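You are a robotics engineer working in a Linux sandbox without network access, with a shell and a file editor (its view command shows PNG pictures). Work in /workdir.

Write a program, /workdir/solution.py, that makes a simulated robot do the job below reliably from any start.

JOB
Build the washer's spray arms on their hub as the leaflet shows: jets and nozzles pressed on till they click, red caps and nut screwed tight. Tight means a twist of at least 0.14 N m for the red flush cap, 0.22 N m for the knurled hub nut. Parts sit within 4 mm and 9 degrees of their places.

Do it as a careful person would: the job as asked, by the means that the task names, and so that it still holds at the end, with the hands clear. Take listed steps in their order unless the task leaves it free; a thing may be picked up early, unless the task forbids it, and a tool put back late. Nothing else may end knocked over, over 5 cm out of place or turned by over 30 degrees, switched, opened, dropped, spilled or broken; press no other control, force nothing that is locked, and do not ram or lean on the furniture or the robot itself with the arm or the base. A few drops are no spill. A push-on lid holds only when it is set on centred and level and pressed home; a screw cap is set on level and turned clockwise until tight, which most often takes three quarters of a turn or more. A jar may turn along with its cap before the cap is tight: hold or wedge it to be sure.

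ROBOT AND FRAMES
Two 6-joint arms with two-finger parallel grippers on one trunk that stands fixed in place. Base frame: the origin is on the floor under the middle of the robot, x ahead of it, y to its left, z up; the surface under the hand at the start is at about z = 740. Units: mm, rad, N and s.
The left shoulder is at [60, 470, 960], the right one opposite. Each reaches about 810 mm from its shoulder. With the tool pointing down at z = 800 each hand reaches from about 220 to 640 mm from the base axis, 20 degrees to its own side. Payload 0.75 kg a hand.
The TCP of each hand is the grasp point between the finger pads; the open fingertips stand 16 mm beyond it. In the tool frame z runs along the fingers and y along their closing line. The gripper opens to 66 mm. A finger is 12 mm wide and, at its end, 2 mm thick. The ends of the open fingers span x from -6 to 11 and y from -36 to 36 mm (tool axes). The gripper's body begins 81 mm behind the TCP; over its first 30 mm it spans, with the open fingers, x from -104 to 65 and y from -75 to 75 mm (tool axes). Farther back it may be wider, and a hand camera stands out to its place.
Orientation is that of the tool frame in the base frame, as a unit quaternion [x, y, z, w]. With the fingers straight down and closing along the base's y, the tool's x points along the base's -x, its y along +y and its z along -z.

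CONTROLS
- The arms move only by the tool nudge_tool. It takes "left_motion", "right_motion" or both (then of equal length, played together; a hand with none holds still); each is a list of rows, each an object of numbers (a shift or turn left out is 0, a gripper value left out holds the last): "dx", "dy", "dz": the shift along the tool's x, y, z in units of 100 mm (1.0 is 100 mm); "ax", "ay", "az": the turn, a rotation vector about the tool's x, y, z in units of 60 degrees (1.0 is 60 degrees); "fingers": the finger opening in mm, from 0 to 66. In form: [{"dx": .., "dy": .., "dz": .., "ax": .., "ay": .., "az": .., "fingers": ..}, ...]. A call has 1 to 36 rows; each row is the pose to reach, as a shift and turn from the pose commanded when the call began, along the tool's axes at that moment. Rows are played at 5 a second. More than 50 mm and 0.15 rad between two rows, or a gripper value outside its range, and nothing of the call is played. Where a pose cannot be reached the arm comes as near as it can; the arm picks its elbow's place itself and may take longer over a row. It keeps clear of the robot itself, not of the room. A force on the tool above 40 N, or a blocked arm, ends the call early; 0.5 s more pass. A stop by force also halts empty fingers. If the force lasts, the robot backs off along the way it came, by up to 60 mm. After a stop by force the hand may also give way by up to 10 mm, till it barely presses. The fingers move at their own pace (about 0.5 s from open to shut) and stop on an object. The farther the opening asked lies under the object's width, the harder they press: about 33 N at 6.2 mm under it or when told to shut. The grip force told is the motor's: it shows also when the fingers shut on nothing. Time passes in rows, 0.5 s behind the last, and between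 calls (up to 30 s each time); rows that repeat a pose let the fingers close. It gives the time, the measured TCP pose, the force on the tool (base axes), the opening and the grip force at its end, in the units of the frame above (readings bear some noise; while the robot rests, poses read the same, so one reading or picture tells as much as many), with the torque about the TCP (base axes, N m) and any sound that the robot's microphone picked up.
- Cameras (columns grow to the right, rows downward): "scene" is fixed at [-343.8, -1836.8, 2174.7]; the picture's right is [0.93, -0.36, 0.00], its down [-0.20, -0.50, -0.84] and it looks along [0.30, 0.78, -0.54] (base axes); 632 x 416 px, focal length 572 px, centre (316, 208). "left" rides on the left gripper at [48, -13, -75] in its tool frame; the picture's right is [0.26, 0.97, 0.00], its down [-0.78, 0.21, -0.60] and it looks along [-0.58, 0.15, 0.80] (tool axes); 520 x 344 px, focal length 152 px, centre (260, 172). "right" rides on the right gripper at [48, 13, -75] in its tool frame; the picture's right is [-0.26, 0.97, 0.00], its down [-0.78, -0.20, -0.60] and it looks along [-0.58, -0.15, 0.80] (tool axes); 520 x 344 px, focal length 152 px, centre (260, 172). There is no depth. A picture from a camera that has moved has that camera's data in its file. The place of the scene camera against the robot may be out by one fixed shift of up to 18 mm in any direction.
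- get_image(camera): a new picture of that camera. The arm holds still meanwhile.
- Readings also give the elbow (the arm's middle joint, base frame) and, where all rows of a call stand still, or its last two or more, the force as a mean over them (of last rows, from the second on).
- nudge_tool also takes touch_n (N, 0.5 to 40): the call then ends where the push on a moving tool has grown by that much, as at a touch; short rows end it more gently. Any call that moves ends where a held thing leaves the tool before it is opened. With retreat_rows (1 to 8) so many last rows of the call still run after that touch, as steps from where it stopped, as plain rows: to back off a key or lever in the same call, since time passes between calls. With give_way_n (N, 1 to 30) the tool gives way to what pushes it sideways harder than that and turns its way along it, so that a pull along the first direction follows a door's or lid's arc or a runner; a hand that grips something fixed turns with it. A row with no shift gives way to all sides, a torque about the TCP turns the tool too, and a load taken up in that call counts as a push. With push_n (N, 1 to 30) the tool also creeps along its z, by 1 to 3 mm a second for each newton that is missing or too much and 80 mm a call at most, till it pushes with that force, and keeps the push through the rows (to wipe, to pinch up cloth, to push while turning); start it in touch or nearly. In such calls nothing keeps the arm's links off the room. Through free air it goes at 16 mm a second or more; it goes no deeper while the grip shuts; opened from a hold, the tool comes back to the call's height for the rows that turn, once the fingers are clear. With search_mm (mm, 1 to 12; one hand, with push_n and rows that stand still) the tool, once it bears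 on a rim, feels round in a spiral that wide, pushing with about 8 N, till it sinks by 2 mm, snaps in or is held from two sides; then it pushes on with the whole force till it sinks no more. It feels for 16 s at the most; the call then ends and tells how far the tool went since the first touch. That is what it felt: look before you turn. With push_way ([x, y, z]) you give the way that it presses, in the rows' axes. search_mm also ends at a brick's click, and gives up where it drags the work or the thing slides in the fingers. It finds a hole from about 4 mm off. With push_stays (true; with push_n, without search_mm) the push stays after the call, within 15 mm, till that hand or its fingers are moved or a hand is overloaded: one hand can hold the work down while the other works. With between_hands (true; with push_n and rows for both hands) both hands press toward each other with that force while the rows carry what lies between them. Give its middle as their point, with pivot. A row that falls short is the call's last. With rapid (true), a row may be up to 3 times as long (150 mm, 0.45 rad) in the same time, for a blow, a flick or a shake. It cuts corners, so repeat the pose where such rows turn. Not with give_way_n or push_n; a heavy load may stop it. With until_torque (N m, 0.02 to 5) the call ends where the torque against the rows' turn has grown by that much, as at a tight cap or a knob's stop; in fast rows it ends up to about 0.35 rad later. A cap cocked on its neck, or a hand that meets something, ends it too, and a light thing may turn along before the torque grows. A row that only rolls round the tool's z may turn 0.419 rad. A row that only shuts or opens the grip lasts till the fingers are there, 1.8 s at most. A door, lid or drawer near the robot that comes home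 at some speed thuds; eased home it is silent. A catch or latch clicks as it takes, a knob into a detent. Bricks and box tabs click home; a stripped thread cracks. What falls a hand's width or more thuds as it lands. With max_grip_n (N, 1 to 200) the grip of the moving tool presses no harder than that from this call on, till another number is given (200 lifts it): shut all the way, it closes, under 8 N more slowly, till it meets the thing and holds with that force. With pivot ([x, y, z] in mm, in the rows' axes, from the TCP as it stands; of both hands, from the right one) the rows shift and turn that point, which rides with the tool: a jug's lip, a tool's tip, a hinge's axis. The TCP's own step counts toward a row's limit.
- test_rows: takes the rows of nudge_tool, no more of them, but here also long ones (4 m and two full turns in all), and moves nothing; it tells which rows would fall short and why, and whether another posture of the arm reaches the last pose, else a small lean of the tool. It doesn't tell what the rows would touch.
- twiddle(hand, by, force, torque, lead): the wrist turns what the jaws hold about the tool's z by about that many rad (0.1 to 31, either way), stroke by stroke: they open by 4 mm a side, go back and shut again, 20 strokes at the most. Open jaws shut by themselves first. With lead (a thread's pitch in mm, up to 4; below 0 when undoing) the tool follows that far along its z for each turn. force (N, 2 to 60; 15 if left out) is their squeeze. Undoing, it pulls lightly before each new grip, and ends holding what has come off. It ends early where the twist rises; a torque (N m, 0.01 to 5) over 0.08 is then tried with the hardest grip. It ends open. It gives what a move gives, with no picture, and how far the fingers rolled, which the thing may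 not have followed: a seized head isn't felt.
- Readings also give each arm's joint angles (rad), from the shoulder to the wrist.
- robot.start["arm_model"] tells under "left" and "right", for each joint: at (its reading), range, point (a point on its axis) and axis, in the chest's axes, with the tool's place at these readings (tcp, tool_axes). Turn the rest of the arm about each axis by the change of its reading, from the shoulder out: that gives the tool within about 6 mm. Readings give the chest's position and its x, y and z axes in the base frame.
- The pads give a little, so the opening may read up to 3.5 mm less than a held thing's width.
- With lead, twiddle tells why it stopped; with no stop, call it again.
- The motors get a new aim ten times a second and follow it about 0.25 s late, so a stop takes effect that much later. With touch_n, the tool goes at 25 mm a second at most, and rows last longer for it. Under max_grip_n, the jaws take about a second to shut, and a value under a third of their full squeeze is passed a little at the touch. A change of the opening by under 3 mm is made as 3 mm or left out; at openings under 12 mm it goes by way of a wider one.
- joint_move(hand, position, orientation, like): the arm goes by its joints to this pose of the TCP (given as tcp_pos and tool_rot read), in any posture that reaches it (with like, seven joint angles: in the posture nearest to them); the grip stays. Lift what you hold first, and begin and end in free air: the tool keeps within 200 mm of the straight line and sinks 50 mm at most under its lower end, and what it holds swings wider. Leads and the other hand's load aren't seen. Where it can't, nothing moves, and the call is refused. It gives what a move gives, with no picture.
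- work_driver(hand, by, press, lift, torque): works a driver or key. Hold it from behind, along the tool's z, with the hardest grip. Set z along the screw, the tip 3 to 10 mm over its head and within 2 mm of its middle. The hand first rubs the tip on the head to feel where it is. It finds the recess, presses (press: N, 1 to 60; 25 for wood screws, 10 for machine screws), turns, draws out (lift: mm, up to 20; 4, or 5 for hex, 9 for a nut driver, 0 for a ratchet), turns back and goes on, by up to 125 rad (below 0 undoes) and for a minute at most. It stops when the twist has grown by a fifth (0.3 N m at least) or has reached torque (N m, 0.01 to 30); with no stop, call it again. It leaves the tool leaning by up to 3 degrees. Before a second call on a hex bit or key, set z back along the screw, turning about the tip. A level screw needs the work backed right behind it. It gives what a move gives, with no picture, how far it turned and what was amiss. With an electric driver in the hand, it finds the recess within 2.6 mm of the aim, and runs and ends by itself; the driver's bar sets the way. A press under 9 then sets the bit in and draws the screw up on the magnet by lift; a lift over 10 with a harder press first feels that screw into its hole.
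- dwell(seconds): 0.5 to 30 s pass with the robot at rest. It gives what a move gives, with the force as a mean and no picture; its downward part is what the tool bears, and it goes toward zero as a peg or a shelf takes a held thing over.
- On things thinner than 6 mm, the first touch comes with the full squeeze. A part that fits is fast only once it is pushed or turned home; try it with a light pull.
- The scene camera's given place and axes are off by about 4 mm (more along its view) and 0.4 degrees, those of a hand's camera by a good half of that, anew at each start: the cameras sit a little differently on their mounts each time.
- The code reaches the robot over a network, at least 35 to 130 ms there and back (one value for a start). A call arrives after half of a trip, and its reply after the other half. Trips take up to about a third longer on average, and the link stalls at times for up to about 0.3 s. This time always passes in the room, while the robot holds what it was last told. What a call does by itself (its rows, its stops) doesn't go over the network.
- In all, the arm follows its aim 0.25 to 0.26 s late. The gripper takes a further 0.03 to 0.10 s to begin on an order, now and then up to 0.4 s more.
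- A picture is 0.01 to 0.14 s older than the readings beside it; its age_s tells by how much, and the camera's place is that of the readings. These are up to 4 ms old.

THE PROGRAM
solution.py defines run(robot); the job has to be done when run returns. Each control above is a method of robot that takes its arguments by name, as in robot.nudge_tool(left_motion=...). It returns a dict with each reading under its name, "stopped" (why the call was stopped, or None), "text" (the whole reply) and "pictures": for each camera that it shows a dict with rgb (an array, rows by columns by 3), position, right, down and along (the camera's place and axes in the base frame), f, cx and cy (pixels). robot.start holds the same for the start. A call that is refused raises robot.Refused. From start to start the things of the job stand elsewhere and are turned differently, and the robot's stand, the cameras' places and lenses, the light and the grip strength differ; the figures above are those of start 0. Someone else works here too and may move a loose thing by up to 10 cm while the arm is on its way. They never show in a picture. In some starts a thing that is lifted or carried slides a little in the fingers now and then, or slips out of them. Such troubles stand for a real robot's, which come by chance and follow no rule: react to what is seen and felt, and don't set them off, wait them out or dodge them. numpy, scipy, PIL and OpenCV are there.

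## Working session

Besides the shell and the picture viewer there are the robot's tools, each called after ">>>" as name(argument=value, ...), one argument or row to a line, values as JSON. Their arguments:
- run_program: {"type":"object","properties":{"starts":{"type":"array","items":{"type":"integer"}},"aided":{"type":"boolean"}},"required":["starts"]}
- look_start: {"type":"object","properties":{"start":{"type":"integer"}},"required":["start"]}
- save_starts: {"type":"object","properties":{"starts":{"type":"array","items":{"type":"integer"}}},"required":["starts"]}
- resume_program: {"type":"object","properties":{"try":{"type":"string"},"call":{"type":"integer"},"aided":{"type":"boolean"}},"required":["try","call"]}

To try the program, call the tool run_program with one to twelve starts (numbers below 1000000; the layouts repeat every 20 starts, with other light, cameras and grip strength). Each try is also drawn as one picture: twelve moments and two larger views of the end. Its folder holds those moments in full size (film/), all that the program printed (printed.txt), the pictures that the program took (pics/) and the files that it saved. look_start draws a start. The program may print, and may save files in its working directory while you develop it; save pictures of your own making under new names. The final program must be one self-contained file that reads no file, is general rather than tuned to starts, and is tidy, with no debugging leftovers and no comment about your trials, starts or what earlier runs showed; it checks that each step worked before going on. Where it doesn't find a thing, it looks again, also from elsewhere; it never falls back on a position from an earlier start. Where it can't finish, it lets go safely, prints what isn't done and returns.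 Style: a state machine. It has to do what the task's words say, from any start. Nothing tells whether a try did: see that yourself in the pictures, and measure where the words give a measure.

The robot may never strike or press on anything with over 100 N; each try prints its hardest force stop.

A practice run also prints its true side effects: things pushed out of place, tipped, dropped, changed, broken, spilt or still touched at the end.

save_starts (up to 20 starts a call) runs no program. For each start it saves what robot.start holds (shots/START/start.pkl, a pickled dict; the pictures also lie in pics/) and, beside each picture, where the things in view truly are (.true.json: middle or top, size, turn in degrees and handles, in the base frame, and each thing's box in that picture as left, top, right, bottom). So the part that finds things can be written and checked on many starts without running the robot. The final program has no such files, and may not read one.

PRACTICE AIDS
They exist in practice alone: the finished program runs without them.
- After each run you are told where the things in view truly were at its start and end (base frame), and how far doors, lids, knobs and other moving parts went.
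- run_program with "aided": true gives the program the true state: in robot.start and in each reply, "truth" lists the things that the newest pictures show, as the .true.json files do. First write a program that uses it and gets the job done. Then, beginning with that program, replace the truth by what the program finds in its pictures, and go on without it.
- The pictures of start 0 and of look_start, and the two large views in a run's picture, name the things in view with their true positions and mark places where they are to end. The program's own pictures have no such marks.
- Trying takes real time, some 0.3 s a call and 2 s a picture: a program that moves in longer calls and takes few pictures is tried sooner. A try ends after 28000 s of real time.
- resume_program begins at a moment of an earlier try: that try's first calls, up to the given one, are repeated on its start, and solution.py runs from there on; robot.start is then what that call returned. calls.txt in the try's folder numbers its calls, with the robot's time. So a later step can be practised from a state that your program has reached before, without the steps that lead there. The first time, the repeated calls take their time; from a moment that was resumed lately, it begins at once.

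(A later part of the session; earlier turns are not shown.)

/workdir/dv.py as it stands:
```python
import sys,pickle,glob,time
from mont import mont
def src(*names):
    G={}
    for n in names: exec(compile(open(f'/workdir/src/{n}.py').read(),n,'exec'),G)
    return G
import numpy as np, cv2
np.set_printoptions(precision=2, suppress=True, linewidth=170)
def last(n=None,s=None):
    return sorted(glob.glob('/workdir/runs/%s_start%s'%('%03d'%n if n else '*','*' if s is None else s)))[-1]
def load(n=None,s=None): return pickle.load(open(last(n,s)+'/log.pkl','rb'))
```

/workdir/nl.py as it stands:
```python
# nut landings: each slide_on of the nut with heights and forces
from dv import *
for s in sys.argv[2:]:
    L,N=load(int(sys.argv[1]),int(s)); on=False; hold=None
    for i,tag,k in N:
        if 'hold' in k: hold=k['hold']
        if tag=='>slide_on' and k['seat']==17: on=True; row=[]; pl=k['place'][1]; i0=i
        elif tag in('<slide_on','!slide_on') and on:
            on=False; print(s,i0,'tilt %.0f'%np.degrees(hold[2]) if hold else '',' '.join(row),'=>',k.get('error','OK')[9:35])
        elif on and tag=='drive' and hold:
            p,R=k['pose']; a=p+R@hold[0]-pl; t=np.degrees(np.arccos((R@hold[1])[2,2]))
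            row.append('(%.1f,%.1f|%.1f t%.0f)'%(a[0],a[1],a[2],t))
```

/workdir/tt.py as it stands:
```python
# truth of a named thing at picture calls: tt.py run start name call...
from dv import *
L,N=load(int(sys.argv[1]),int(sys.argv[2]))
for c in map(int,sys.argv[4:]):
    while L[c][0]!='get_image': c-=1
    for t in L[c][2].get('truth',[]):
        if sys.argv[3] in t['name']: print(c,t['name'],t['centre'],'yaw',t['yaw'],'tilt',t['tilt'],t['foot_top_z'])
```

>>> resume_program(
  try="033_start4",
  call=872,
  aided=true,
)

```text
start 4: the program ran to its end; ended at 2142 s after 404 calls; force stops 0; side effects: none; picture: runs/034_start4/film.png
truly, at the start (base frame, mm): grey wash arm middle [470.0, 245.0, 756.0], turned 0.0 degrees; black rinse arm middle [480.0, -429.0, 752.0], turned -40.0 degrees; green spacer middle [478.0, -155.0, 753.0], turned 122.0 degrees; white thrust ring middle [358.0, -108.0, 744.0], turned -175.0 degrees; white thrust ring middle [277.0, 149.0, 744.0], turned 38.0 degrees; blue jet middle [367.0, 19.0, 749.0], turned -7.0 degrees; blue jet middle [423.0, 184.0, 749.0], turned -112.0 degrees; blue jet middle [473.0, 476.0, 749.0], turned -138.0 degrees; blue jet middle [359.0, -45.0, 749.0], turned 82.0 degrees; red flush cap middle [371.0, 402.0, 748.0], turned -99.0 degrees; red flush cap middle [628.0, 359.0, 748.0], turned -120.0 degrees; yellow nozzle middle [514.0, -233.0, 748.0], turned -41.0 degrees; yellow nozzle middle [624.0, 71.0, 748.0], turned -60.0 degrees; yellow nozzle middle [372.0, -239.0, 748.0], turned -57.0 degrees; yellow nozzle middle [553.0, -264.0, 748.0], turned 104.0 degrees; yellow nozzle middle [636.0, -210.0, 748.0], turned -14.0 degrees
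truly, at the end (base frame, mm): grey wash arm middle [470.0, 0.0, 795.0], turned -92.0 degrees; black rinse arm middle [470.0, 0.0, 841.0], turned -1.0 degrees; green spacer middle [469.0, 0.0, 816.0], turned 118.0 degrees; white thrust ring middle [469.0, 0.0, 849.0], turned -59.0 degrees; blue jet middle [468.0, -50.0, 812.0], turned -22.0 degrees; blue jet middle [467.0, -95.0, 812.0], turned -174.0 degrees; blue jet middle [474.0, 95.0, 812.0], turned 177.0 degrees; blue jet middle [472.0, 50.0, 812.0], turned 95.0 degrees; red flush cap middle [476.0, 153.0, 811.0], turned -128.0 degrees; red flush cap middle [464.0, -153.0, 811.0], turned 168.0 degrees; yellow nozzle middle [420.0, 0.0, 853.0], turned -17.0 degrees; yellow nozzle middle [560.0, -1.0, 853.0], turned -65.0 degrees; yellow nozzle middle [600.0, -2.0, 853.0], turned -66.0 degrees; yellow nozzle middle [520.0, -1.0, 853.0], turned 8.0 degrees; knurled hub nut middle [470.0, 0.0, 862.0], turned 91.0 degrees; red clip middle [400.0, -615.0, 752.0], turned -90.0 degrees
down [ 0.4 -1.   8.4] [ 3. -4.  6.] [0.06 0.03 0.01] 
pulled [ 0.2 -0.3 24.1] [ 4. -4. -3.] [0.07 0.05 0.01] 
turn 0 push 0 comes off True
down [-0.  -0.6  7.2] [ 1. -0.  2.] [-0.01  0.22 -0.09] 
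push [ 0.  -0.8  6.9] [ 0. -0. 14.] [-0.03  0.08  0.01] 
pulled [ 0.1  0.9 22. ] [ 1. -1. -5.] [ 0.01 -0.06 -0.02] 
turn 0 push 10 comes off True
down [-0.  -0.7  7.4] [-0.  1.  1.] [-0.05 -0.08  0.04] 
turned [ 0.2 -0.6  7.5] [-7.  6. -1.] [-0.08 -0.2   0.08] 
pulled [-1.6  2.8 11.5] [  1.  -2. -18.] [-0.27 -0.11  0.04] 
turn 10 push 0 comes off False
turned back [-2.   0.2 10.9] [-10.  13.   4.] [-0.08  0.14 -0.04] 
pulled [-2.9  1.3 22.3] [ 1. -1. -4.] [-0.07 -0.03  0.05] 
after turning back True
down [-1.  -0.1  9.8] [-0. -1.  6.] [ 0.06  0.1  -0.02] 
turned [-1.2  0.6  9.9] [-7.  6. -1.] [ 0.01 -0.06  0.08] 
pulled [-1.4  2.  24.4] [ 2. -2. -5.] [-0.06 -0.01 -0.03] 
turn 20 push 0 comes off True
down [-1.2 -0.3  8.3] [1. 0. 4.] [0.06 0.23 0.01] 
turned [-0.3  0.8  8.3] [-7.  5. -1.] [-0.1  -0.17  0.13] 
pulled [-0.3  4.2 13.4] [  1.  -3. -16.] [-0.28 -0.15  0.07] 
turn 45 push 0 comes off False
turned back [-2.8  0.1 12.9] [-10.  12.   4.] [-0.09  0.   -0.04] 
pulled [-3.3  1.2 23.5] [ 0. -1. -4.] [-0.06 -0.06  0.05] 
after turning back True
down [-1.4  0.5  9. ] [-1.  0.  3.] [0.14 0.02 0.05] 
push [-1.3  0.2  8.9] [ 0.  0. 10.] [ 0.34  0.02 -0.08] 
turned [-0.1  1.5  9. ] [-6.  5.  4.] [-0.07 -0.08  0.1 ] 
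hub nut: the left hand was stopped: stopped in row 5 (left hand): the held thing left the tool; the commanded pose is now the 
The spray arms are built.
```

```bash
cd /workdir && for s in 7 8 12 14 17 18 19; do python3 nl.py 33 $s | head -2 | cut -c1-330; done; for s in 3 11; do echo == $s; cat runs/033_start$s/printed.txt | cut -c1-200; done
```

```text
7 873 tilt 44 (-0.7,0.3|7.2 t0) (-0.5,0.4|7.0 t0) (-0.6,0.4|7.1 t0) (-1.2,0.1|23.0 t1) => it has not caught the thre
7 884 tilt 44 (-0.3,0.2|7.0 t0) (-0.1,0.3|6.9 t0) (-0.3,0.2|7.0 t0) (0.2,0.7|26.4 t0) => it has not caught the thre
8 939 tilt 12 (0.3,0.2|10.0 t0) (1.1,1.0|9.6 t1) (0.9,0.1|6.4 t0) (0.8,0.1|6.4 t0) (0.4,0.2|25.7 t0) => it has not caught the thre
8 951 tilt 12 (0.6,0.5|9.3 t0) (1.2,-0.2|6.0 t0) (1.2,-0.0|5.9 t0) (0.5,-0.3|25.8 t0) => it has not caught the thre
12 1012 tilt 24 (0.5,0.0|7.2 t0) (0.6,0.2|7.0 t0) (0.6,-0.1|7.3 t0) (1.7,0.6|28.8 t0) => it has not caught the thre
12 1023 tilt 24 (1.1,0.3|11.7 t0) (6.4,0.6|13.1 t1) (2.4,1.5|11.4 t0) (1.7,0.3|8.6 t0) (1.7,0.4|8.2 t0) (1.5,-0.0|8.8 t0) (1.8,0.2|28.8 t0) => it has not caught the thre
14 891  (0.3,-0.7|8.3 t0) (0.3,-0.6|8.2 t0) (0.3,-0.7|8.3 t0) (-2.6,-3.5|12.0 t1) (-2.5,-3.4|11.9 t1) (-3.7,-3.3|40.1 t1) => 
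17 947 tilt 12 (-0.1,-0.8|7.5 t0) (-0.1,-0.7|7.4 t0) (-0.2,-0.6|7.5 t0) (0.6,-1.7|28.6 t0) => it has not caught the thre
17 960 tilt 12 (-0.3,-0.4|9.2 t0) (0.1,-0.4|7.6 t0) (-0.1,-0.4|7.7 t0) (-0.4,-0.1|26.4 t0) => it has not caught the thre
18 979 tilt 24 (-0.3,0.0|7.4 t0) (0.4,-0.2|6.6 t0) (0.4,-0.2|6.7 t0) (0.4,0.1|24.8 t0) => it has not caught the thre
18 993 tilt 24 (-0.8,0.2|8.1 t0) (-0.6,0.2|7.9 t0) (-0.6,0.1|7.9 t0) (-0.6,0.5|26.6 t0) => it has not caught the thre
19 868 tilt 35 (1.5,0.4|11.7 t1) (1.1,0.6|7.8 t0) (0.6,0.6|6.7 t0) (0.5,0.7|6.6 t0) (0.2,0.0|22.8 t1) => it has not caught the thre
19 880 tilt 35 (-0.1,-0.4|13.9 t0) (6.3,-0.9|14.7 t1) (4.6,1.1|14.5 t1) (4.0,2.2|14.4 t1) (2.6,0.1|14.7 t1) (3.8,-2.5|14.8 t1) (5.5,-1.3|14.7 t1) (7.6,-0.8|14.7 t1) (8.0,2.0|14.6 t1) (6.4,3.2|14.6 t1) (3.8,3.2|14.6 t1) (2.9,2.4|14.6 t1) (-0.2,-0.8|13.8 t0) (-1.8,-2.0|8.4 t0) (-1.7,-1.9|8.5 t0) (-2.0,-1.8|8.3 t0) (-1.8,-2.3|24.0 
== 3
yellow nozzle: it did not click
yellow nozzle: it did not click
yellow nozzle: the yellow nozzle is not where it was
yellow nozzle: it did not click
yellow nozzle: the right hand cannot reach [ 317. -401.  792.]
yellow nozzle: it did not click
yellow nozzle: it stood on the rim
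yellow nozzle: it did not click
yellow nozzle: it did not click
yellow nozzle: it did not click
yellow nozzle: the yellow nozzle is not where it was
yellow nozzle: it did not click
yellow nozzle: the right hand cannot reach [ 315. -399.  834.]
yellow nozzle: it did not click
yellow nozzle: the fingers shut to 19 mm
yellow nozzle: the fingers shut to 19 mm
yellow nozzle: the fingers shut to 18 mm
yellow nozzle: the fingers shut to 18 mm
yellow nozzle: the fingers shut to 18 mm
yellow nozzle: the fingers shut to 18 mm
Not done: yellow nozzle, yellow nozzle, white ring, hub nut
== 11
blue jet: the blue jet is not where it was
yellow nozzle: no hand can bring it to its place
yellow nozzle: no hand can bring it to its place
yellow nozzle: no hand can bring it to its place
yellow nozzle: no hand can bring it to its place
yellow nozzle: no hand can bring it to its place
yellow nozzle: no hand can bring it to its place
yellow nozzle: no hand can bring it to its place
yellow nozzle: no hand can bring it to its place
yellow nozzle: no hand can bring it to its place
yellow nozzle: no hand can bring it to its place
yellow nozzle: no hand can bring it to its place
yellow nozzle: no hand can bring it to its place
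yellow nozzle: no hand can bring it to its place
yellow nozzle: no hand can bring it to its place
yellow nozzle: no hand can bring it to its place
Not done: yellow nozzle, white ring, hub nut
```

```bash
cd /workdir && python3 tr.py 33 3 | awk '/seat 14/{p=1} p' | cut -c1-200 | grep -v ">recover\|>line_up\|>set_on"
```

```text
1030 1758s >fetch  r seat 14 yellow nozzle [321.1 -358.0 740.0] cost 2.2 right tilt 12 pick 68 place [376.9 -2.6 845.0] 56
1042 1783s >set_aside  r seat 14
1042 1783s >put_down  r seat 14
1049 1796s >fetch  r seat 14 yellow nozzle [458.6 -358.5 740.0] cost 2.6 right tilt 24 pick 61 place [376.9 -2.6 845.0] 56
1068 1826s >press  r seat 14
1073 1833s !press Setback('it did not click')
1083 1845s >press  r seat 14
1088 1852s !press Setback('it did not click')
1094 1858s >set_aside  r seat 14
1094 1858s >put_down  r seat 14
1101 1871s >fetch  r seat 14 yellow nozzle [423.9 -278.5 740.0] cost 4.3 right tilt 35 pick 73 place [376.8 1.0 845.1] 56
1103 1873s !fetch Setback('the yellow nozzle is not where it was')
1106 1877s >search  r seat 14
1112 1889s >fetch  r seat 14 yellow nozzle [414.2 -292.3 740.0] cost 4.4 right tilt 35 pick 72 place [376.8 1.0 845.1] 56
1129 1918s >press  r seat 14
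1134 1924s !press Setback('it did not click')
1136 1927s >set_aside  r seat 14
1136 1927s >put_down  r seat 14
1145 1943s >fetch  r seat 14 yellow nozzle [320.4 -397.8 740.0] cost 5.2 right tilt 44 pick 15 place [376.8 1.4 845.1] 26
1145 1943s !fetch Setback('the right hand cannot reach [ 315. -399.  834.]')
1148 1947s >search  r seat 14
1154 1961s >fetch  r seat 14 yellow nozzle [313.6 -402.9 740.0] cost 5.3 right tilt 44 pick -0 place [376.8 1.4 845.1] 26
1171 1991s >press  r seat 14
1176 1997s !press Setback('it did not click')
1180 2002s >set_aside  r seat 14
1180 2002s >put_down  r seat 14
1187 2015s >fetch  r seat 14 yellow nozzle [354.2 -398.5 740.0] cost 6.1 right tilt 12 pick 59 place [376.9 1.0 845.3] 56
1194 2028s !grip Setback('the fingers shut to 19 mm')
1194 2028s !fetch Setback('the fingers shut to 19 mm')
1197 2032s >search  r seat 14
1203 2046s >fetch  r seat 14 yellow nozzle [355.1 -405.7 740.0] cost 6.1 right tilt 12 pick 57 place [376.9 1.0 845.3] 56
1210 2058s !grip Setback('the fingers shut to 19 mm')
1210 2058s !fetch Setback('the fingers shut to 19 mm')
1213 2062s >search  r seat 14
1219 2075s >fetch  r seat 14 yellow nozzle [352.6 -406.2 740.0] cost 6.1 right tilt 12 pick 57 place [376.9 1.0 845.3] 56
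1226 2087s !grip Setback('the fingers shut to 18 mm')
1226 2087s !fetch Setback('the fingers shut to 18 mm')
1229 2091s >search  r seat 14
1235 2105s >fetch  r seat 14 yellow nozzle [353.8 -407.1 740.0] cost 6.1 right tilt 12 pick 57 place [376.9 1.0 845.3] 56
1242 2119s !grip Setback('the fingers shut to 18 mm')
1242 2119s !fetch Setback('the fingers shut to 18 mm')
1245 2123s >search  r seat 14
1251 2136s >fetch  r seat 14 yellow nozzle [353.2 -407.6 740.0] cost 6.1 right tilt 12 pick 57 place [376.9 1.0 845.3] 56
1258 2150s !grip Setback('the fingers shut to 18 mm')
1258 2150s !fetch Setback('the fingers shut to 18 mm')
1261 2153s >search  r seat 14
1267 2166s >fetch  r seat 14 yellow nozzle [354.3 -409.3 740.0] cost 6.1 right tilt 12 pick 57 place [376.9 1.0 845.3] 56
1274 2179s !grip Setback('the fingers shut to 18 mm')
1274 2179s !fetch Setback('the fingers shut to 18 mm')
1277 2183s >search  r seat 14
1277 2183s >finish  r seat 14
```

```bash
cd /workdir && python3 tr.py 33 3 | awk '/seat 10/{p=1} p' | cut -c1-200 | grep -v ">recover\|>line_up\|>set_on" | head -50; cat pr.py; python3 pr.py 33 3 | cut -c1-260; python3 ld.py 33 yv 3 
```

```text
692 1185s >fetch  r seat 10 yellow nozzle [447.2 -333.4 740.0] cost 5.3 right tilt 50 pick 19 place [596.8 2.3 845.0] 41
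709 1217s >press  r seat 10
715 1226s >check  r seat 10
716 1226s >fetch  r seat 11 yellow nozzle [328.8 -397.1 740.0] cost 4.1 right tilt 44 pick 15 place [556.8 2.6 845.0] 44
737 1266s >press  r seat 11
742 1272s !press Setback('it did not click')
753 1287s >press  r seat 11
758 1293s !press Setback('it did not click')
762 1298s >set_aside  r seat 11
762 1298s >put_down  r seat 11
771 1315s >fetch  r seat 11 yellow nozzle [353.9 -398.0 740.0] cost 4.4 right tilt 35 pick -1 place [556.8 2.3 845.2] 44
773 1319s !fetch Setback('the yellow nozzle is not where it was')
776 1323s >search  r seat 11
782 1337s >fetch  r seat 11 yellow nozzle [374.9 -407.5 740.0] cost 4.5 right tilt 35 pick -4 place [556.8 2.3 845.2] 44
794 1360s >set_aside  r seat 11
794 1360s >put_down  r seat 11
804 1380s >fetch  r seat 11 yellow nozzle [453.0 -288.1 740.0] cost 5.5 right tilt 50 pick 25 place [556.8 2.3 845.2] 59
823 1412s >press  r seat 11
828 1418s !press Setback('it did not click')
830 1421s >set_aside  r seat 11
830 1421s >put_down  r seat 11
838 1438s >fetch  r seat 11 yellow nozzle [392.1 -398.0 740.0] cost 6.8 right tilt 55 pick 12 place [556.7 3.7 845.5] 74
840 1441s >fetch  r seat 11 yellow nozzle [356.3 -42.0 740.0] cost 6.8 right tilt 55 pick 55 place [556.7 3.7 845.5] 74
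857 1470s >press  r seat 11
863 1479s >check  r seat 11
864 1479s >fetch  r seat 12 yellow nozzle [319.6 -399.0 740.0] cost 3.2 right tilt 35 pick 0 place [516.8 0.4 845.0] 31
876 1505s >set_aside  r seat 12
876 1505s >put_down  r seat 12
884 1522s >fetch  r seat 12 yellow nozzle [383.8 -400.1 740.1] cost 4.8 right tilt 44 pick 12 place [516.8 0.4 845.0] 16
897 1545s >set_aside  r seat 12
897 1545s >put_down  r seat 12
904 1561s !let_go Setback('the right hand cannot reach [ 317. -401.  792.]')
904 1561s !put_down Setback('the right hand cannot reach [ 317. -401.  792.]')
907 1565s >search  r seat 12
913 1580s >fetch  r seat 12 yellow nozzle [321.9 -398.5 740.0] cost 6.7 right tilt 50 pick 45 place [516.8 0.4 845.0] 76
934 1618s >press  r seat 12
939 1624s !press Setback('it did not click')
951 1640s !set_on Setback('it stood on the rim')
962 1654s >press  r seat 12
967 1660s !press Setback('it did not click')
969 1663s >set_aside  r seat 12
969 1663s >put_down  r seat 12
976 1678s >fetch  r seat 12 yellow nozzle [425.0 -398.7 740.0] cost 7.0 right tilt 55 pick 11 place [516.8 2.0 845.1] 76
993 1704s >press  r seat 12
1000 1714s >check  r seat 12
1001 1714s >fetch  r seat 13 yellow nozzle [639.4 -403.3 740.0] cost 1.7 right tilt 12 pick 7 place [417.0 5.5 845.0] 53
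1022 1750s >press  r seat 13
1029 1758s >check  r seat 13
1030 1758s >fetch  r seat 14 yellow nozzle [321.1 -358.0 740.0] cost 2.2 right tilt 12 pick 68 place [376.9 -2.6 845.0] 56
1042 1783s >set_aside  r seat 14
# presses: pr.py run start...
from dv import *
for s in sys.argv[2:]:
    L,N=load(int(sys.argv[1]),int(s)); cur=None
    for i,tag,k in N:
        if tag=='>set_on':
            cur=[]; hold=k['hold']; place=k['place'][1]; hub=k['hub'][1]; h=k['hand']; u=(place-hub)*[1,1,0]; r=np.linalg.norm(u); u/=r; v=np.cross([0,0,1],u)
            tip=min((np.array(x)-hold[0])@hold[1][:,2] for x in [(8.6,0,16),(-1,0,16)])
            head='%s:%d %s %s r%.0f t%.0f g%.0f tip%.0f|'%(s,i,k['part'][0][0],h[0],r,np.degrees(hold[2]),next(L[j][2][h+'_finger_force'] for j in range(i,0,-1) if isinstance(L[j][2],dict) and h+'_finger_force' in L[j][2]),tip)
        elif tag=='drive' and cur is not None:
            p,R=k['pose']; d=p+R@hold[0]-place; heard=L[i][2].get('heard','') if isinstance(L[i][2],dict) else ''
            if k['push'] is None and not any('N' in c for c in cur): cur=cur[-1:]+['(%.1f,%.1f,%.1f)'%(d@u,d@v,d[2])]
            elif k['push'] is not None:
                n=np.linalg.norm(k['push'])
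                if n<5 and cur[-1][:2]=='4N': cur.pop()
                cur.append('%.0fN%.1f%s'%(n,d[2],'*' if heard else '')); last_d=d
        elif cur is not None and tag in('>level_arm','!press','!set_on'): print(head,' '.join(cur),'end(%.1f,%.1f)'%(last_d@u,last_d@v),'FAIL'*(tag[0]=='!')); cur=None
3:185 b l r50 t12 g33 tip4| (0.2,-2.8,1.6) 4N0.6 8N0.2 12N-1.0* end(0.8,-1.4) 
3:228 b r r51 t12 g33 tip5| (0.6,2.0,0.6) 4N-0.2 8N-0.4 12N-0.5 16N-1.4* end(1.3,1.6) 
3:255 b l r95 t24 g33 tip3| (0.6,-2.2,-1.3) 4N-2.2 8N-2.7 12N-3.8* end(0.2,-0.4) 
3:281 b l r95 t35 g33 tip6| (0.6,0.9,0.2) 4N-1.3 8N-1.6 12N-2.0 16N-3.6* end(0.5,-1.6) 
3:309 r l r151 t0 g32 tip5| (2.5,-5.0,-0.2) 4N-0.8 end(2.4,-4.0) 
3:494 r r r153 t0 g33 tip4| (1.8,8.6,-1.4) 4N-1.5 end(1.8,7.3) 
3:706 y r r130 t50 g33 tip5| (1.3,2.7,-2.1) 4N-4.1 8N-9.3 12N-15.5* end(-1.4,-1.2) 
3:734 y r r90 t44 g34 tip6| (-5.7,5.0,-2.1) 4N-3.7 8N-4.7 12N-7.3 16N-8.0 19N-8.5 22N-8.9 end(-6.9,5.0) FAIL
3:750 y r r88 t44 g33 tip6| (0.1,5.8,2.8) 4N2.4 8N1.8 12N-1.2 16N-4.2 19N-11.5 22N-16.6 end(-2.1,-2.9) FAIL
3:820 y r r90 t50 g33 tip5| (1.1,1.5,2.1) 4N1.5 8N0.9 12N-1.5 16N-4.1 19N-6.8 22N-15.6 end(0.3,-2.9) FAIL
3:854 y r r88 t55 g33 tip6| (2.3,0.4,2.4) 4N-0.3 8N-1.4 12N-8.5* end(1.0,-2.1) 
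3:931 y r r49 t50 g33 tip5| (3.5,2.4,6.1) 4N5.4 8N5.2 12N4.4 16N-0.9 19N-1.4 22N-3.9 end(1.5,0.6) FAIL
3:946 y r r49 t50 g33 tip2| (2.2,1.3,7.6) 4N7.7 end(1.9,0.6) FAIL
3:959 y r r49 t50 g33 tip2| (1.7,0.9,4.0) 4N3.5 8N2.0 12N0.5 16N-0.2 19N-1.3 22N-3.0 end(1.8,1.7) FAIL
3:990 y r r48 t55 g33 tip5| (2.8,-2.6,4.3) 4N2.8 8N1.8 12N-0.1 16N-4.1* end(2.3,-2.8) 
3:1019 y r r51 t12 g33 tip3| (-0.3,0.2,3.4) 4N2.4 8N1.6 12N-1.0 16N-5.3* end(-0.8,1.3) 
3:1065 y r r91 t24 g33 tip3| (-1.1,-3.4,2.2) 4N1.4 8N0.4 12N-1.9 16N-15.5 19N-16.7 22N-17.1 end(-2.0,3.4) FAIL
3:1080 y r r91 t24 g32 tip5| (-0.2,-0.8,-6.4) 4N-10.8 8N-13.8 12N-16.9 16N-16.7 19N-17.5 22N-17.9 end(-3.0,4.4) FAIL
3:1126 y r r89 t35 g33 tip9| (-1.2,-1.1,-0.8) 4N-1.7 8N-3.3 12N-5.3 16N-10.2 19N-19.9 22N-20.9 end(-2.4,4.9) FAIL
3:1168 y r r92 t44 g34 tip4| (-0.5,-2.1,0.2) 4N-0.9 8N-2.2 12N-5.6 16N-12.7 19N-16.5 22N-18.0* end(8.9,-6.6) FAIL
3 734 r r90 vision(1.2,0.9) hand(0.9,0.6) sum(2.1,1.5) yaw 2.0 tilts 0 1 !press
3 750 r r90 vision(-1.0,-0.2) hand(0.8,0.3) sum(-0.2,0.1) yaw 0.0 tilts 0 2 !press
3 820 r r90 vision(1.1,2.9) hand(0.3,-1.3) sum(1.4,1.7) yaw 1.0 tilts 0 0 !press
3 931 r r50 vision(-0.3,3.1) hand(0.7,0.4) sum(0.3,3.5) yaw 0.0 tilts 0 1 !press
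3 946 r r50 vision(-0.9,-0.8) hand(0.3,1.2) sum(-0.6,0.4) yaw 0.0 tilts 0 28 !set_on
3 959 r r50 vision(0.3,2.2) hand(0.5,-0.2) sum(0.8,1.9) yaw 0.0 tilts 0 28 !press
3 1065 r r-90 vision(3.7,2.7) hand(0.7,0.1) sum(4.4,2.9) yaw 1.0 tilts 0 180 !press
3 1080 r r-90 vision(7.6,4.9) hand(0.8,-0.4) sum(8.4,4.5) yaw 0.0 tilts 0 115 !press
3 1126 r r-90 vision(0.8,-1.0) hand(0.2,0.9) sum(1.0,-0.1) yaw 0.0 tilts 0 94 !press
3 1168 r r-90 vision(0.4,-2.6) hand(-0.1,0.8) sum(0.3,-1.8) yaw 0.0 tilts 0 90 !press
r -90 n 4 fail 4 mean [3.1 1.  0.4 0.4] sd [2.9 3.  0.4 0.5]
r -50 n 1 fail 0 mean [ 1.7 -0.2  0.5  0.5] sd [0. 0. 0. 0.]
r  50 n 4 fail 3 mean [-0.6  1.7  0.5  0.3] sd [0.7 1.5 0.1 0.6]
r  90 n 4 fail 3 mean [ 0.   1.4  0.7 -0. ] sd [1.1 1.1 0.2 0.7]
r 130 n 1 fail 0 mean [1.9 1.2 0.2 0.9] sd [0. 0. 0. 0.]
```

```bash
cd /workdir && python3 tr.py 33 3 760 830 -d -a | cut -c1-170 | grep -v "adj rinse" | head -120; python3 tt.py 33 3 nozzle 764 772 773 784 786 793 798 805 807 | grep -v "853\|854"
```

```text
   760 drive r at [552.5 -0.8 886.1] miss [-0.3 1.6 1.1] [0.1 0.0 0.3] F [-1 0 -4] T [0.06 -0.06 0.09] op 13.8  
760 1296s >line_up  r seat 11
   761 drive r at [557.5 2.2 895.3] miss [0.7 0.0 0.0] [-0.1 -0.2 -0.0] F [10 9 -1] T [-0.05 0.08 0.05] op 13.8  
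   762 adj yellow nozzle [557.0 2.7 896.7] moved [0.0 0.0 0.0] [-0.0 -0.0 -0.0] m 0.00
   762 adj yellow nozzle [557.1 2.7 892.8] moved [0.0 0.0 0.0] [-0.0 0.0 -0.0] m 0.04
   762 adj yellow nozzle [556.7 2.5 900.1] moved [-0.3 -0.2 -0.7] [0.4 -0.4 0.0] m 0.11
   762 adj yellow nozzle [556.8 2.5 888.3] moved [-0.3 -0.2 -0.5] [0.3 -0.3 0.0] m 0.06
   762 adj yellow nozzle [556.7 1.5 883.5] moved [-0.4 -1.2 -1.3] [0.8 -0.7 0.0] m 0.12
   762 adj yellow nozzle [558.0 2.4 881.5] moved [0.9 -0.3 0.8] [-0.6 0.7 0.0] m 0.11
   762 hold [13.6 0.2 19.8] [0.0 -134.8 0.0]
762 1298s >set_aside  r seat 11
762 1298s >put_down  r seat 11
   763 drive r at [355.6 -395.8 764.9] miss [1.7 3.1 -0.1] [-0.1 -0.3 0.2] F [0 -0 3] T [0.03 0.02 -0.02] op 13.8  
   764 adj yellow nozzle [355.0 -395.6 766.2] moved [0.0 0.0 0.0] [0.0 0.0 0.0] m 0.00
   764 adj yellow nozzle [355.0 -395.6 762.2] moved [0.0 0.0 0.0] [0.0 0.0 0.0] m 0.00
   764 adj yellow nozzle [355.0 -395.6 770.2] moved [0.0 0.0 0.0] [0.0 0.0 0.0] m 0.00
   764 adj yellow nozzle [355.0 -395.6 758.2] moved [0.0 0.0 0.0] [0.0 0.0 0.0] m 0.00
   764 adj yellow nozzle [355.0 -395.6 754.2] moved [0.0 0.0 0.0] [0.0 0.0 0.0] m 0.00
   764 adj yellow nozzle [355.0 -395.6 750.2] moved [0.0 0.0 0.0] [0.0 0.0 0.0] m 0.00
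   764 hold [13.6 0.2 19.8] [0.0 -134.8 0.0]
   765 drive r at [352.4 -397.9 756.5] miss [-1.3 1.0 -0.5] [-0.2 0.3 0.2] F [-3 0 5] T [-0.05 0.07 0.03] op 13.8  
   766 drive r at [352.8 -398.0 749.9] miss [-0.9 0.9 -1.1] [-0.2 0.2 0.1] F [-2 -0 5] T [-0.06 0.16 0.07] op 13.8  
   767 drive r at [353.5 -398.3 742.9] miss [-0.2 0.6 -2.1] [-0.2 0.2 0.0] F [-2 0 5] T [0.00 0.14 0.03] op 13.8  
   768 drive r at [353.9 -398.0 737.1] miss [0.2 0.8 -1.4] [-0.2 0.1 0.2] F [-2 0 5] T [-0.01 0.09 -0.01] op 13.8  
   769 drive r at [354.3 -399.1 736.8] miss [0.4 -1.0 -0.2] [-0.1 0.1 -0.4] F [-0 -1 -4] T [0.06 -0.03 -0.03] op 13.8  
   771 drive r at [353.7 -397.1 768.6] miss [-0.4 0.9 2.5] [0.0 -0.4 0.2] F [2 0 -6] T [-0.01 -0.09 0.05] op 31.8  
771 1315s >fetch  r seat 11 yellow nozzle [353.9 -398.0 740.0] cost 4.4 right tilt 35 pick -1 place [556.8 2.3 845.2] 44
   772 drive r at [350.8 -397.6 836.4] miss [0.3 0.3 1.3] [-0.1 -0.2 0.3] F [-1 -0 -2] T [-0.01 -0.01 -0.05] op 31.8  
   773 adj yellow nozzle [362.5 -399.5 740.0] moved [0.6 0.0 0.0] [0.0 0.0 -0.0] m 0.22
773 1319s !fetch Setback('the yellow nozzle is not where it was')
773 1319s >recover  r seat 11
   774 drive r at [350.4 -397.4 836.2] miss [-0.5 0.2 -0.2] [-0.0 0.2 0.0] F [1 0 -1] T [0.09 0.05 0.02] op 31.8  
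   776 drive r at [350.2 -397.3 851.6] miss [-0.1 0.1 0.4] [0.0 -0.0 -0.0] F [0 -2 -2] T [0.12 0.03 0.02] op 31.8  
776 1323s >search  r seat 11
   777 drive r at [309.5 -422.1 947.4] miss [-2.1 -0.0 -0.1] [-0.0 -0.1 0.5] F [-1 0 -4] T [0.07 -0.07 0.04] op 65.8  
   779 drive r at [345.5 -445.4 947.0] miss [0.3 0.5 -0.6] [-0.2 0.2 0.3] F [-5 1 -2] T [-0.07 -0.05 -0.11] op 65.8  
   781 drive r at [307.2 -381.2 946.6] miss [-1.1 -0.1 -1.0] [-0.2 0.5 0.2] F [5 2 1] T [0.00 0.07 0.01] op 65.8  
   782 adj yellow nozzle [374.9 -407.5 740.0] moved [0.7 -0.4 0.0] [0.0 0.0 0.0] m 0.79
782 1337s >fetch  r seat 11 yellow nozzle [374.9 -407.5 740.0] cost 4.5 right tilt 35 pick -4 place [556.8 2.3 845.2] 44
   783 drive r at [369.8 -406.5 834.9] miss [-1.7 0.8 -0.1] [0.4 0.4 0.3] F [1 0 -0] T [0.09 0.03 0.04] op 31.8  
   784 adj yellow nozzle [376.7 -406.5 740.0] moved [1.1 0.2 0.0] [0.0 -0.0 0.0] m 0.55
   785 drive r at [371.3 -407.1 792.1] miss [-2.0 -0.8 -2.0] [-0.1 0.1 -0.2] F [2 -0 3] T [0.01 0.12 0.02] op 31.8  
   786 adj yellow nozzle [376.3 -406.2 739.7] moved [1.0 0.4 -0.4] [0.0 -0.0 0.0] m 0.54
   787 drive r at [374.3 -405.6 767.4] miss [1.5 0.4 -0.3] [-0.2 -0.2 -0.1] F [-3 -2 4] T [-0.02 0.10 0.02] op 31.8  
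   788 drive r at [373.3 -404.8 763.0] miss [0.4 1.1 0.3] [0.2 0.1 0.4] F [2 2 3] T [-0.02 0.12 0.00] op 31.8  
   790 drive r at [372.3 -407.3 762.3] miss [-0.6 -1.3 -0.2] [-0.2 0.1 -0.4] F [-1 -1 -2] T [0.03 0.00 -0.02] op 14.8  
   791 drive r at [376.1 -405.6 753.4] miss [-0.1 0.5 -1.2] [0.1 0.1 0.1] F [2 1 -5] T [0.03 -0.10 -0.05] op 14.8  
791 1352s >line_up  r seat 11
   793 drive r at [556.7 1.8 900.5] miss [-0.1 -0.6 5.3] [0.3 -0.2 0.0] F [-10 -10 -1] T [0.00 -0.05 0.04] op 14.8  
   794 adj yellow nozzle [556.5 -0.2 900.0] moved [0.3 -2.7 -1.4] [0.8 -0.7 0.0] m 0.32
   794 adj yellow nozzle [557.7 1.0 897.6] moved [1.4 -1.5 0.2] [-0.2 0.3 -0.0] m 0.38
   794 adj yellow nozzle [556.0 2.3 905.0] moved [-0.2 -0.2 -0.4] [0.2 -0.2 0.0] m 0.13
   794 adj yellow nozzle [558.3 2.4 896.1] moved [2.1 -0.1 2.7] [-1.1 1.3 0.0] m 0.35
   794 adj yellow nozzle [555.2 2.9 888.5] moved [-1.0 0.4 -0.9] [0.3 -0.5 0.0] m 0.21
   794 adj yellow nozzle [557.2 1.2 885.5] moved [1.0 -1.3 0.1] [0.3 -0.1 -0.0] m 0.22
   794 hold [10.4 -0.0 20.6] [-0.0 -145.0 -0.0]
794 1360s >set_aside  r seat 11
794 1360s >put_down  r seat 11
   796 drive r at [317.6 -401.5 764.7] miss [-1.1 -2.3 -0.3] [-0.4 0.2 -0.4] F [2 0 2] T [0.03 0.11 0.05] op 14.8  
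   797 adj yellow nozzle [315.5 -401.3 762.7] moved [-1.4 0.3 -2.4] [-0.0 -1.4 0.0] m 0.16
   797 adj yellow nozzle [317.1 -400.9 761.3] moved [0.2 0.6 0.2] [-0.1 0.1 0.0] m 0.17
   797 adj yellow nozzle [316.9 -401.6 769.1] moved [0.0 0.0 0.0] [0.0 0.0 0.0] m 0.00
   797 adj yellow nozzle [318.3 -402.1 759.6] moved [1.4 -0.5 2.5] [0.0 1.2 -0.0] m 0.17
   797 adj yellow nozzle [316.9 -401.6 753.1] moved [0.0 0.0 0.0] [0.0 0.0 0.0] m 0.00
   797 adj yellow nozzle [316.9 -401.6 749.1] moved [0.0 0.0 0.0] [0.0 0.0 0.0] m 0.00
   797 hold [10.4 -0.0 20.6] [-0.0 -145.0 -0.0]
   798 drive r at [319.3 -399.4 756.6] miss [0.6 -0.4 -0.4] [-0.0 0.1 -0.3] F [-3 -2 5] T [-0.06 0.13 0.01] op 14.8  
   799 drive r at [319.5 -400.4 750.1] miss [0.7 -1.3 -0.9] [-0.1 0.0 -0.6] F [-2 -2 5] T [-0.01 0.09 0.01] op 14.8  
   800 drive r at [318.8 -399.4 743.4] miss [0.1 -0.3 -1.6] [-0.2 0.3 -0.1] F [-2 -0 1] T [-0.02 -0.10 0.01] op 14.8  
   801 drive r at [319.6 -399.0 737.1] miss [0.9 0.1 -1.4] [-0.3 0.3 0.0] F [-2 -0 5] T [-0.04 0.09 0.02] op 14.8  
   802 drive r at [320.1 -398.9 737.5] miss [0.4 0.1 0.3] [0.1 -0.2 -0.1] F [0 -1 2] T [-0.05 0.10 0.09] op 14.8  
   804 drive r at [320.5 -398.5 766.3] miss [0.8 0.5 0.1] [0.2 -0.3 -0.3] F [4 1 -5] T [0.02 -0.08 -0.02] op 31.8  
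804 1380s >fetch  r seat 11 yellow nozzle [453.0 -288.1 740.0] cost 5.5 right tilt 50 pick 25 place [556.8 2.3 845.2] 59
   805 drive r at [447.1 -289.4 832.2] miss [-0.3 1.3 -1.7] [-0.3 0.1 0.1] F [-4 -1 2] T [-0.02 0.05 -0.03] op 31.8  
   806 adj yellow nozzle [452.6 -288.5 740.1] moved [0.3 0.3 0.1] [-0.0 -0.0 -0.0] m 1.00
   807 drive r at [447.0 -290.6 793.3] miss [0.0 0.5 0.4] [0.2 0.1 0.1] F [-4 -2 3] T [-0.08 0.07 0.08] op 31.8  
   808 adj yellow nozzle [452.5 -288.6 739.9] moved [-0.1 -0.1 -0.2] [-0.0 -0.0 -0.0] m 1.00
   809 drive r at [448.0 -292.7 767.0] miss [1.1 -1.5 0.3] [-0.4 -0.2 -0.1] F [-2 -1 4] T [0.01 0.11 0.00] op 31.8  
   810 drive r at [447.9 -292.0 761.5] miss [1.1 -0.8 -0.3] [-0.1 -0.0 -0.1] F [-3 -2 4] T [-0.17 0.05 0.11] op 31.8  
   812 drive r at [449.6 -290.4 762.6] miss [1.3 -0.0 1.4] [0.2 -0.4 -0.3] F [-0 -0 2] T [-0.05 0.11 0.00] op 14.4  
   813 drive r at [451.4 -287.5 754.1] miss [-1.0 0.8 -0.8] [-0.0 0.1 0.3] F [3 1 -7] T [0.01 -0.12 0.07] op 14.4  
813 1394s >line_up  r seat 11
   814 drive r at [556.4 0.3 896.5] miss [-0.5 -1.9 1.3] [-0.1 -0.3 0.1] F [-8 -6 1] T [0.05 -0.06 -0.06] op 14.4  
   815 adj yellow nozzle [555.6 1.2 896.6] moved [-0.2 0.1 -0.6] [0.5 -0.3 -0.0] m 1.00
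   815 hold [14.0 0.2 17.6] [-0.0 -130.6 -0.0]
   816 drive r at [558.0 2.8 867.1] miss [1.7 -0.3 -0.0] [0.1 -0.2 -0.2] F [2 1 3] T [-0.10 0.08 -0.02] op 14.4  
   817 adj yellow nozzle [557.3 3.4 867.9] moved [-0.2 0.0 -0.6] [0.5 -0.3 -0.0] m 0.95
   817 hold [14.0 0.2 17.5] [-0.0 -130.6 -0.0]
   818 drive r at [558.5 3.1 857.1] miss [1.3 -1.2 -0.2] [0.1 -0.2 -0.3] F [2 1 3] T [-0.01 0.09 0.05] op 14.4  
   819 drive r at [556.5 2.8 854.5] miss [-0.5 -1.3 -2.8] [-0.2 0.2 -0.2] F [-2 -3 2] T [0.03 -0.06 -0.03] op 14.4  
   820 drive r at [557.4 3.0 856.8] miss [0.3 -1.1 -0.5] [-0.3 -0.1 -0.1] F [0 0 2] T [-0.02 0.08 0.00] op 14.4  
820 1407s >set_on  r seat 11
   821 drive r at [558.1 5.7 847.4] miss [0.0 2.8 7.7] [0.5 -0.6 0.3] F [-10 -7 4] T [-0.05 -0.08 0.00] op 14.4  
   822 drive r at [558.1 4.5 846.9] miss [-0.8 1.7 0.1] [0.1 -0.3 0.2] F [-4 -3 5] T [0.12 -0.17 0.02] op 14.4 push 4 
   823 drive r at [558.1 4.5 846.9] miss [-0.7 1.7 0.6] [0.1 -0.3 0.2] F [3 3 5] T [-0.01 -0.04 0.10] op 14.4 push 4 
823 1412s >press  r seat 11
   824 drive r at [558.2 4.4 846.2] miss [-0.5 1.7 -0.1] [0.1 -0.1 0.0] F [-2 -2 9] T [0.11 -0.21 -0.02] op 14.4 push 8 
   825 drive r at [557.4 4.7 843.9] miss [-1.1 2.0 -1.8] [0.1 0.1 0.1] F [6 4 11] T [0.14 -0.09 0.12] op 14.6 push 12 
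   826 drive r at [557.5 6.5 841.3] miss [-0.9 3.7 -2.1] [0.3 -0.1 -0.0] F [9 6 14] T [0.06 -0.03 0.12] op 14.6 push 16 
   827 drive r at [557.9 6.0 838.5] miss [-0.1 3.2 -2.2] [0.2 -0.2 0.3] F [9 7 16] T [0.10 -0.08 0.19] op 14.8 push 19 
   828 drive r at [557.4 1.4 829.7] miss [0.0 -1.3 -8.2] [-0.0 0.7 0.0] F [11 6 18] T [0.36 -0.13 0.22] op 14.0 push 22 
828 1418s !press Setback('it did not click')
828 1418s >recover  r seat 11
   829 drive r at [557.5 1.5 832.3] miss [0.1 0.0 2.6] [0.2 0.1 0.1] F [-7 -8 5] T [0.02 0.04 -0.04] op 14.0  
   830 drive r at [555.8 1.7 883.1] miss [-1.6 0.3 -1.9] [-0.1 0.2 0.4] F [-0 0 -3] T [0.06 -0.06 0.01] op 14.0  
830 1421s >set_aside  r seat 11
830 1421s >put_down  r seat 11
764 yellow nozzle [455.0, -289.0, 748.0] yaw -41.0 tilt 0 [740.0, 757.0]
764 yellow nozzle [600.0, 2.0, 858.0] yaw -128.0 tilt 0 [850.0, 867.0]
764 yellow nozzle [641.0, -405.0, 748.0] yaw -75.0 tilt 0 [740.0, 757.0]
764 yellow nozzle [362.0, -394.0, 789.0] yaw 38.0 tilt 4 [780.0, 798.0]
764 yellow nozzle [526.0, -166.0, 748.0] yaw 116.0 tilt 0 [740.0, 757.0]
764 yellow nozzle [360.0, -43.0, 748.0] yaw 113.0 tilt 0 [740.0, 757.0]
764 yellow nozzle [455.0, -289.0, 748.0] yaw -41.0 tilt 0 [740.0, 757.0]
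764 yellow nozzle [600.0, 2.0, 858.0] yaw -128.0 tilt 0 [850.0, 867.0]
764 yellow nozzle [641.0, -405.0, 748.0] yaw -75.0 tilt 0 [740.0, 757.0]
764 yellow nozzle [362.0, -394.0, 789.0] yaw 38.0 tilt 4 [780.0, 798.0]
764 yellow nozzle [526.0, -166.0, 748.0] yaw 116.0 tilt 0 [740.0, 757.0]
764 yellow nozzle [360.0, -43.0, 748.0] yaw 113.0 tilt 0 [740.0, 757.0]
773 yellow nozzle [455.0, -289.0, 748.0] yaw -41.0 tilt 0 [740.0, 757.0]
773 yellow nozzle [641.0, -405.0, 748.0] yaw -75.0 tilt 0 [740.0, 757.0]
773 yellow nozzle [378.0, -409.0, 748.0] yaw 70.0 tilt 128 [735.0, 761.0]
773 yellow nozzle [526.0, -166.0, 748.0] yaw 116.0 tilt 0 [740.0, 757.0]
773 yellow nozzle [360.0, -43.0, 748.0] yaw 113.0 tilt 0 [740.0, 757.0]
784 yellow nozzle [455.0, -289.0, 748.0] yaw -41.0 tilt 0 [740.0, 757.0]
784 yellow nozzle [641.0, -405.0, 748.0] yaw -75.0 tilt 0 [740.0, 757.0]
784 yellow nozzle [378.0, -409.0, 748.0] yaw 70.0 tilt 128 [735.0, 761.0]
784 yellow nozzle [526.0, -166.0, 748.0] yaw 116.0 tilt 0 [740.0, 757.0]
784 yellow nozzle [360.0, -43.0, 748.0] yaw 113.0 tilt 0 [740.0, 757.0]
786 yellow nozzle [455.0, -289.0, 748.0] yaw -41.0 tilt 0 [740.0, 757.0]
786 yellow nozzle [641.0, -405.0, 748.0] yaw -75.0 tilt 0 [740.0, 757.0]
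786 yellow nozzle [378.0, -409.0, 748.0] yaw 70.0 tilt 128 [735.0, 761.0]
786 yellow nozzle [526.0, -166.0, 748.0] yaw 116.0 tilt 0 [740.0, 757.0]
786 yellow nozzle [360.0, -43.0, 748.0] yaw 113.0 tilt 0 [740.0, 757.0]
786 yellow nozzle [455.0, -289.0, 748.0] yaw -41.0 tilt 0 [740.0, 757.0]
786 yellow nozzle [641.0, -405.0, 748.0] yaw -75.0 tilt 0 [740.0, 757.0]
786 yellow nozzle [378.0, -409.0, 748.0] yaw 70.0 tilt 128 [735.0, 761.0]
786 yellow nozzle [526.0, -166.0, 748.0] yaw 116.0 tilt 0 [740.0, 757.0]
786 yellow nozzle [360.0, -43.0, 748.0] yaw 113.0 tilt 0 [740.0, 757.0]
797 yellow nozzle [600.0, 2.0, 858.0] yaw -128.0 tilt 0 [850.0, 867.0]
797 yellow nozzle [641.0, -405.0, 748.0] yaw -75.0 tilt 0 [740.0, 757.0]
797 yellow nozzle [320.0, -402.0, 783.0] yaw 57.0 tilt 128 [768.0, 797.0]
797 yellow nozzle [526.0, -166.0, 748.0] yaw 116.0 tilt 0 [740.0, 757.0]
797 yellow nozzle [360.0, -43.0, 748.0] yaw 113.0 tilt 0 [740.0, 757.0]
797 yellow nozzle [600.0, 2.0, 858.0] yaw -128.0 tilt 0 [850.0, 867.0]
797 yellow nozzle [641.0, -405.0, 748.0] yaw -75.0 tilt 0 [740.0, 757.0]
797 yellow nozzle [320.0, -402.0, 783.0] yaw 57.0 tilt 128 [768.0, 797.0]
797 yellow nozzle [526.0, -166.0, 748.0] yaw 116.0 tilt 0 [740.0, 757.0]
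797 yellow nozzle [360.0, -43.0, 748.0] yaw 113.0 tilt 0 [740.0, 757.0]
806 yellow nozzle [455.0, -289.0, 748.0] yaw -41.0 tilt 0 [740.0, 757.0]
806 yellow nozzle [641.0, -405.0, 748.0] yaw -75.0 tilt 0 [740.0, 757.0]
806 yellow nozzle [322.0, -399.0, 748.0] yaw 58.0 tilt 128 [734.0, 762.0]
806 yellow nozzle [526.0, -166.0, 748.0] yaw 116.0 tilt 0 [740.0, 757.0]
806 yellow nozzle [360.0, -43.0, 748.0] yaw 113.0 tilt 0 [740.0, 757.0]
```

```bash
cd /workdir && (python3 pr.py 33 4 7 8 11 12 13 14 16 17 18 19 3; python3 pr.py 31 0 1 2 5 6 9 10 15) > /tmp/pr.txt; grep -c " y " /tmp/pr.txt; for k in y b; do echo kind $k; grep " $k [lr] " /tmp/pr.txt | grep -o "[0-9]*N[-0-9.]*\*" | sed 's/N.*//' | sort -n | uniq -c; grep " $k [lr] " /tmp/pr.txt | grep -c FAIL; done; grep " y [lr] " /tmp/pr.txt | grep "FAIL\|19N\|22N" | cut -c1-150
```

```text
126
kind y
      1 4
      2 8
     62 12
     35 16
      2 19
      1 22
24
kind b
     20 12
     58 16
      1 19
2
7:816 y r r130 t24 g33 tip4| (-2.8,-0.6,-0.3) 4N-1.0 end(-3.1,1.2) FAIL
17:798 y r r51 t24 g23 tip5| (-3.0,0.1,6.1) 4N5.5 8N5.2 12N4.3 16N3.6 end(-2.3,2.8) FAIL
17:811 y r r51 t24 g23 tip5| (-2.1,-1.6,5.7) 4N4.6 8N4.2 12N3.9 16N-4.8 19N-8.8 22N-9.3 end(1.5,1.3) FAIL
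17:872 y r r90 t24 g23 tip5| (1.6,-1.9,2.6) 4N1.7 8N1.6 12N0.2 16N-3.2 19N-12.9* end(1.7,5.9) 
3:734 y r r90 t44 g34 tip6| (-5.7,5.0,-2.1) 4N-3.7 8N-4.7 12N-7.3 16N-8.0 19N-8.5 22N-8.9 end(-6.9,5.0) FAIL
3:750 y r r88 t44 g33 tip6| (0.1,5.8,2.8) 4N2.4 8N1.8 12N-1.2 16N-4.2 19N-11.5 22N-16.6 end(-2.1,-2.9) FAIL
3:820 y r r90 t50 g33 tip5| (1.1,1.5,2.1) 4N1.5 8N0.9 12N-1.5 16N-4.1 19N-6.8 22N-15.6 end(0.3,-2.9) FAIL
3:931 y r r49 t50 g33 tip5| (3.5,2.4,6.1) 4N5.4 8N5.2 12N4.4 16N-0.9 19N-1.4 22N-3.9 end(1.5,0.6) FAIL
3:946 y r r49 t50 g33 tip2| (2.2,1.3,7.6) 4N7.7 end(1.9,0.6) FAIL
3:959 y r r49 t50 g33 tip2| (1.7,0.9,4.0) 4N3.5 8N2.0 12N0.5 16N-0.2 19N-1.3 22N-3.0 end(1.8,1.7) FAIL
3:1065 y r r91 t24 g33 tip3| (-1.1,-3.4,2.2) 4N1.4 8N0.4 12N-1.9 16N-15.5 19N-16.7 22N-17.1 end(-2.0,3.4) FAIL
3:1080 y r r91 t24 g32 tip5| (-0.2,-0.8,-6.4) 4N-10.8 8N-13.8 12N-16.9 16N-16.7 19N-17.5 22N-17.9 end(-3.0,4.4) FAIL
3:1126 y r r89 t35 g33 tip9| (-1.2,-1.1,-0.8) 4N-1.7 8N-3.3 12N-5.3 16N-10.2 19N-19.9 22N-20.9 end(-2.4,4.9) FAIL
3:1168 y r r92 t44 g34 tip4| (-0.5,-2.1,0.2) 4N-0.9 8N-2.2 12N-5.6 16N-12.7 19N-16.5 22N-18.0* end(8.9,-6.6) FAIL
1:706 y r r50 t44 g23 tip5| (1.1,1.7,6.2) 4N6.1 8N5.8 12N5.6 16N4.5 19N0.2 22N-1.4 end(-0.5,0.6) FAIL
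1:722 y r r50 t44 g23 tip2| (0.0,3.8,5.3) 4N4.8 8N4.2 12N2.4 16N1.2 19N-3.2* end(-1.8,0.4) 
1:752 y r r49 t12 g23 tip6| (-2.1,-0.3,5.4) 4N5.0 8N5.0 12N3.7 16N3.3 19N0.1 22N-3.6 end(-1.5,1.9) FAIL
1:789 y r r48 t12 g23 tip4| (-1.9,-0.2,6.2) 4N6.1 8N5.8 12N5.4 16N4.2 19N3.3 22N-1.9 end(-0.6,2.0) FAIL
2:823 y r r88 t24 g33 tip3| (0.0,4.1,2.2) 4N0.5 8N0.5 12N-1.6 16N-3.3 19N-6.2 22N-13.3 end(-1.1,0.2) FAIL
2:922 y r r52 t12 g33 tip2| (1.3,-0.7,6.1) 4N5.7 8N5.0 12N4.6 16N4.3 19N3.6 22N2.2 end(1.1,-0.4) FAIL
2:957 y r r50 t0 g33 tip6| (-0.5,-1.2,2.7) 4N1.7 8N1.2 12N1.0 16N0.7 19N0.6 22N-0.2 end(-0.3,-0.4) FAIL
2:988 y r r50 t0 g33 tip3| (-0.1,-0.3,5.2) 4N5.3 8N4.8 12N4.2 16N3.9 19N3.0 22N1.9 end(-1.3,-0.3) FAIL
2:1026 y r r52 t0 g33 tip2| (1.0,-0.1,4.8) 4N4.4 8N4.2 12N3.0 16N2.3 19N0.8 22N-1.9 end(1.1,-1.6) FAIL
5:841 y r r50 t0 g33 tip4| (-1.7,1.3,6.8) 4N6.7 8N6.3 12N5.8 16N5.0 19N3.8 22N3.0 end(-2.8,1.6) FAIL
5:856 y r r50 t0 g33 tip3| (-0.9,1.4,5.7) 4N5.4 8N5.1 12N4.6 16N3.7 19N2.9 22N1.7 end(-0.4,2.1) FAIL
5:919 y r r90 t12 g33 tip3| (0.6,-4.5,2.3) 4N2.9 end(0.8,-2.5) FAIL
```

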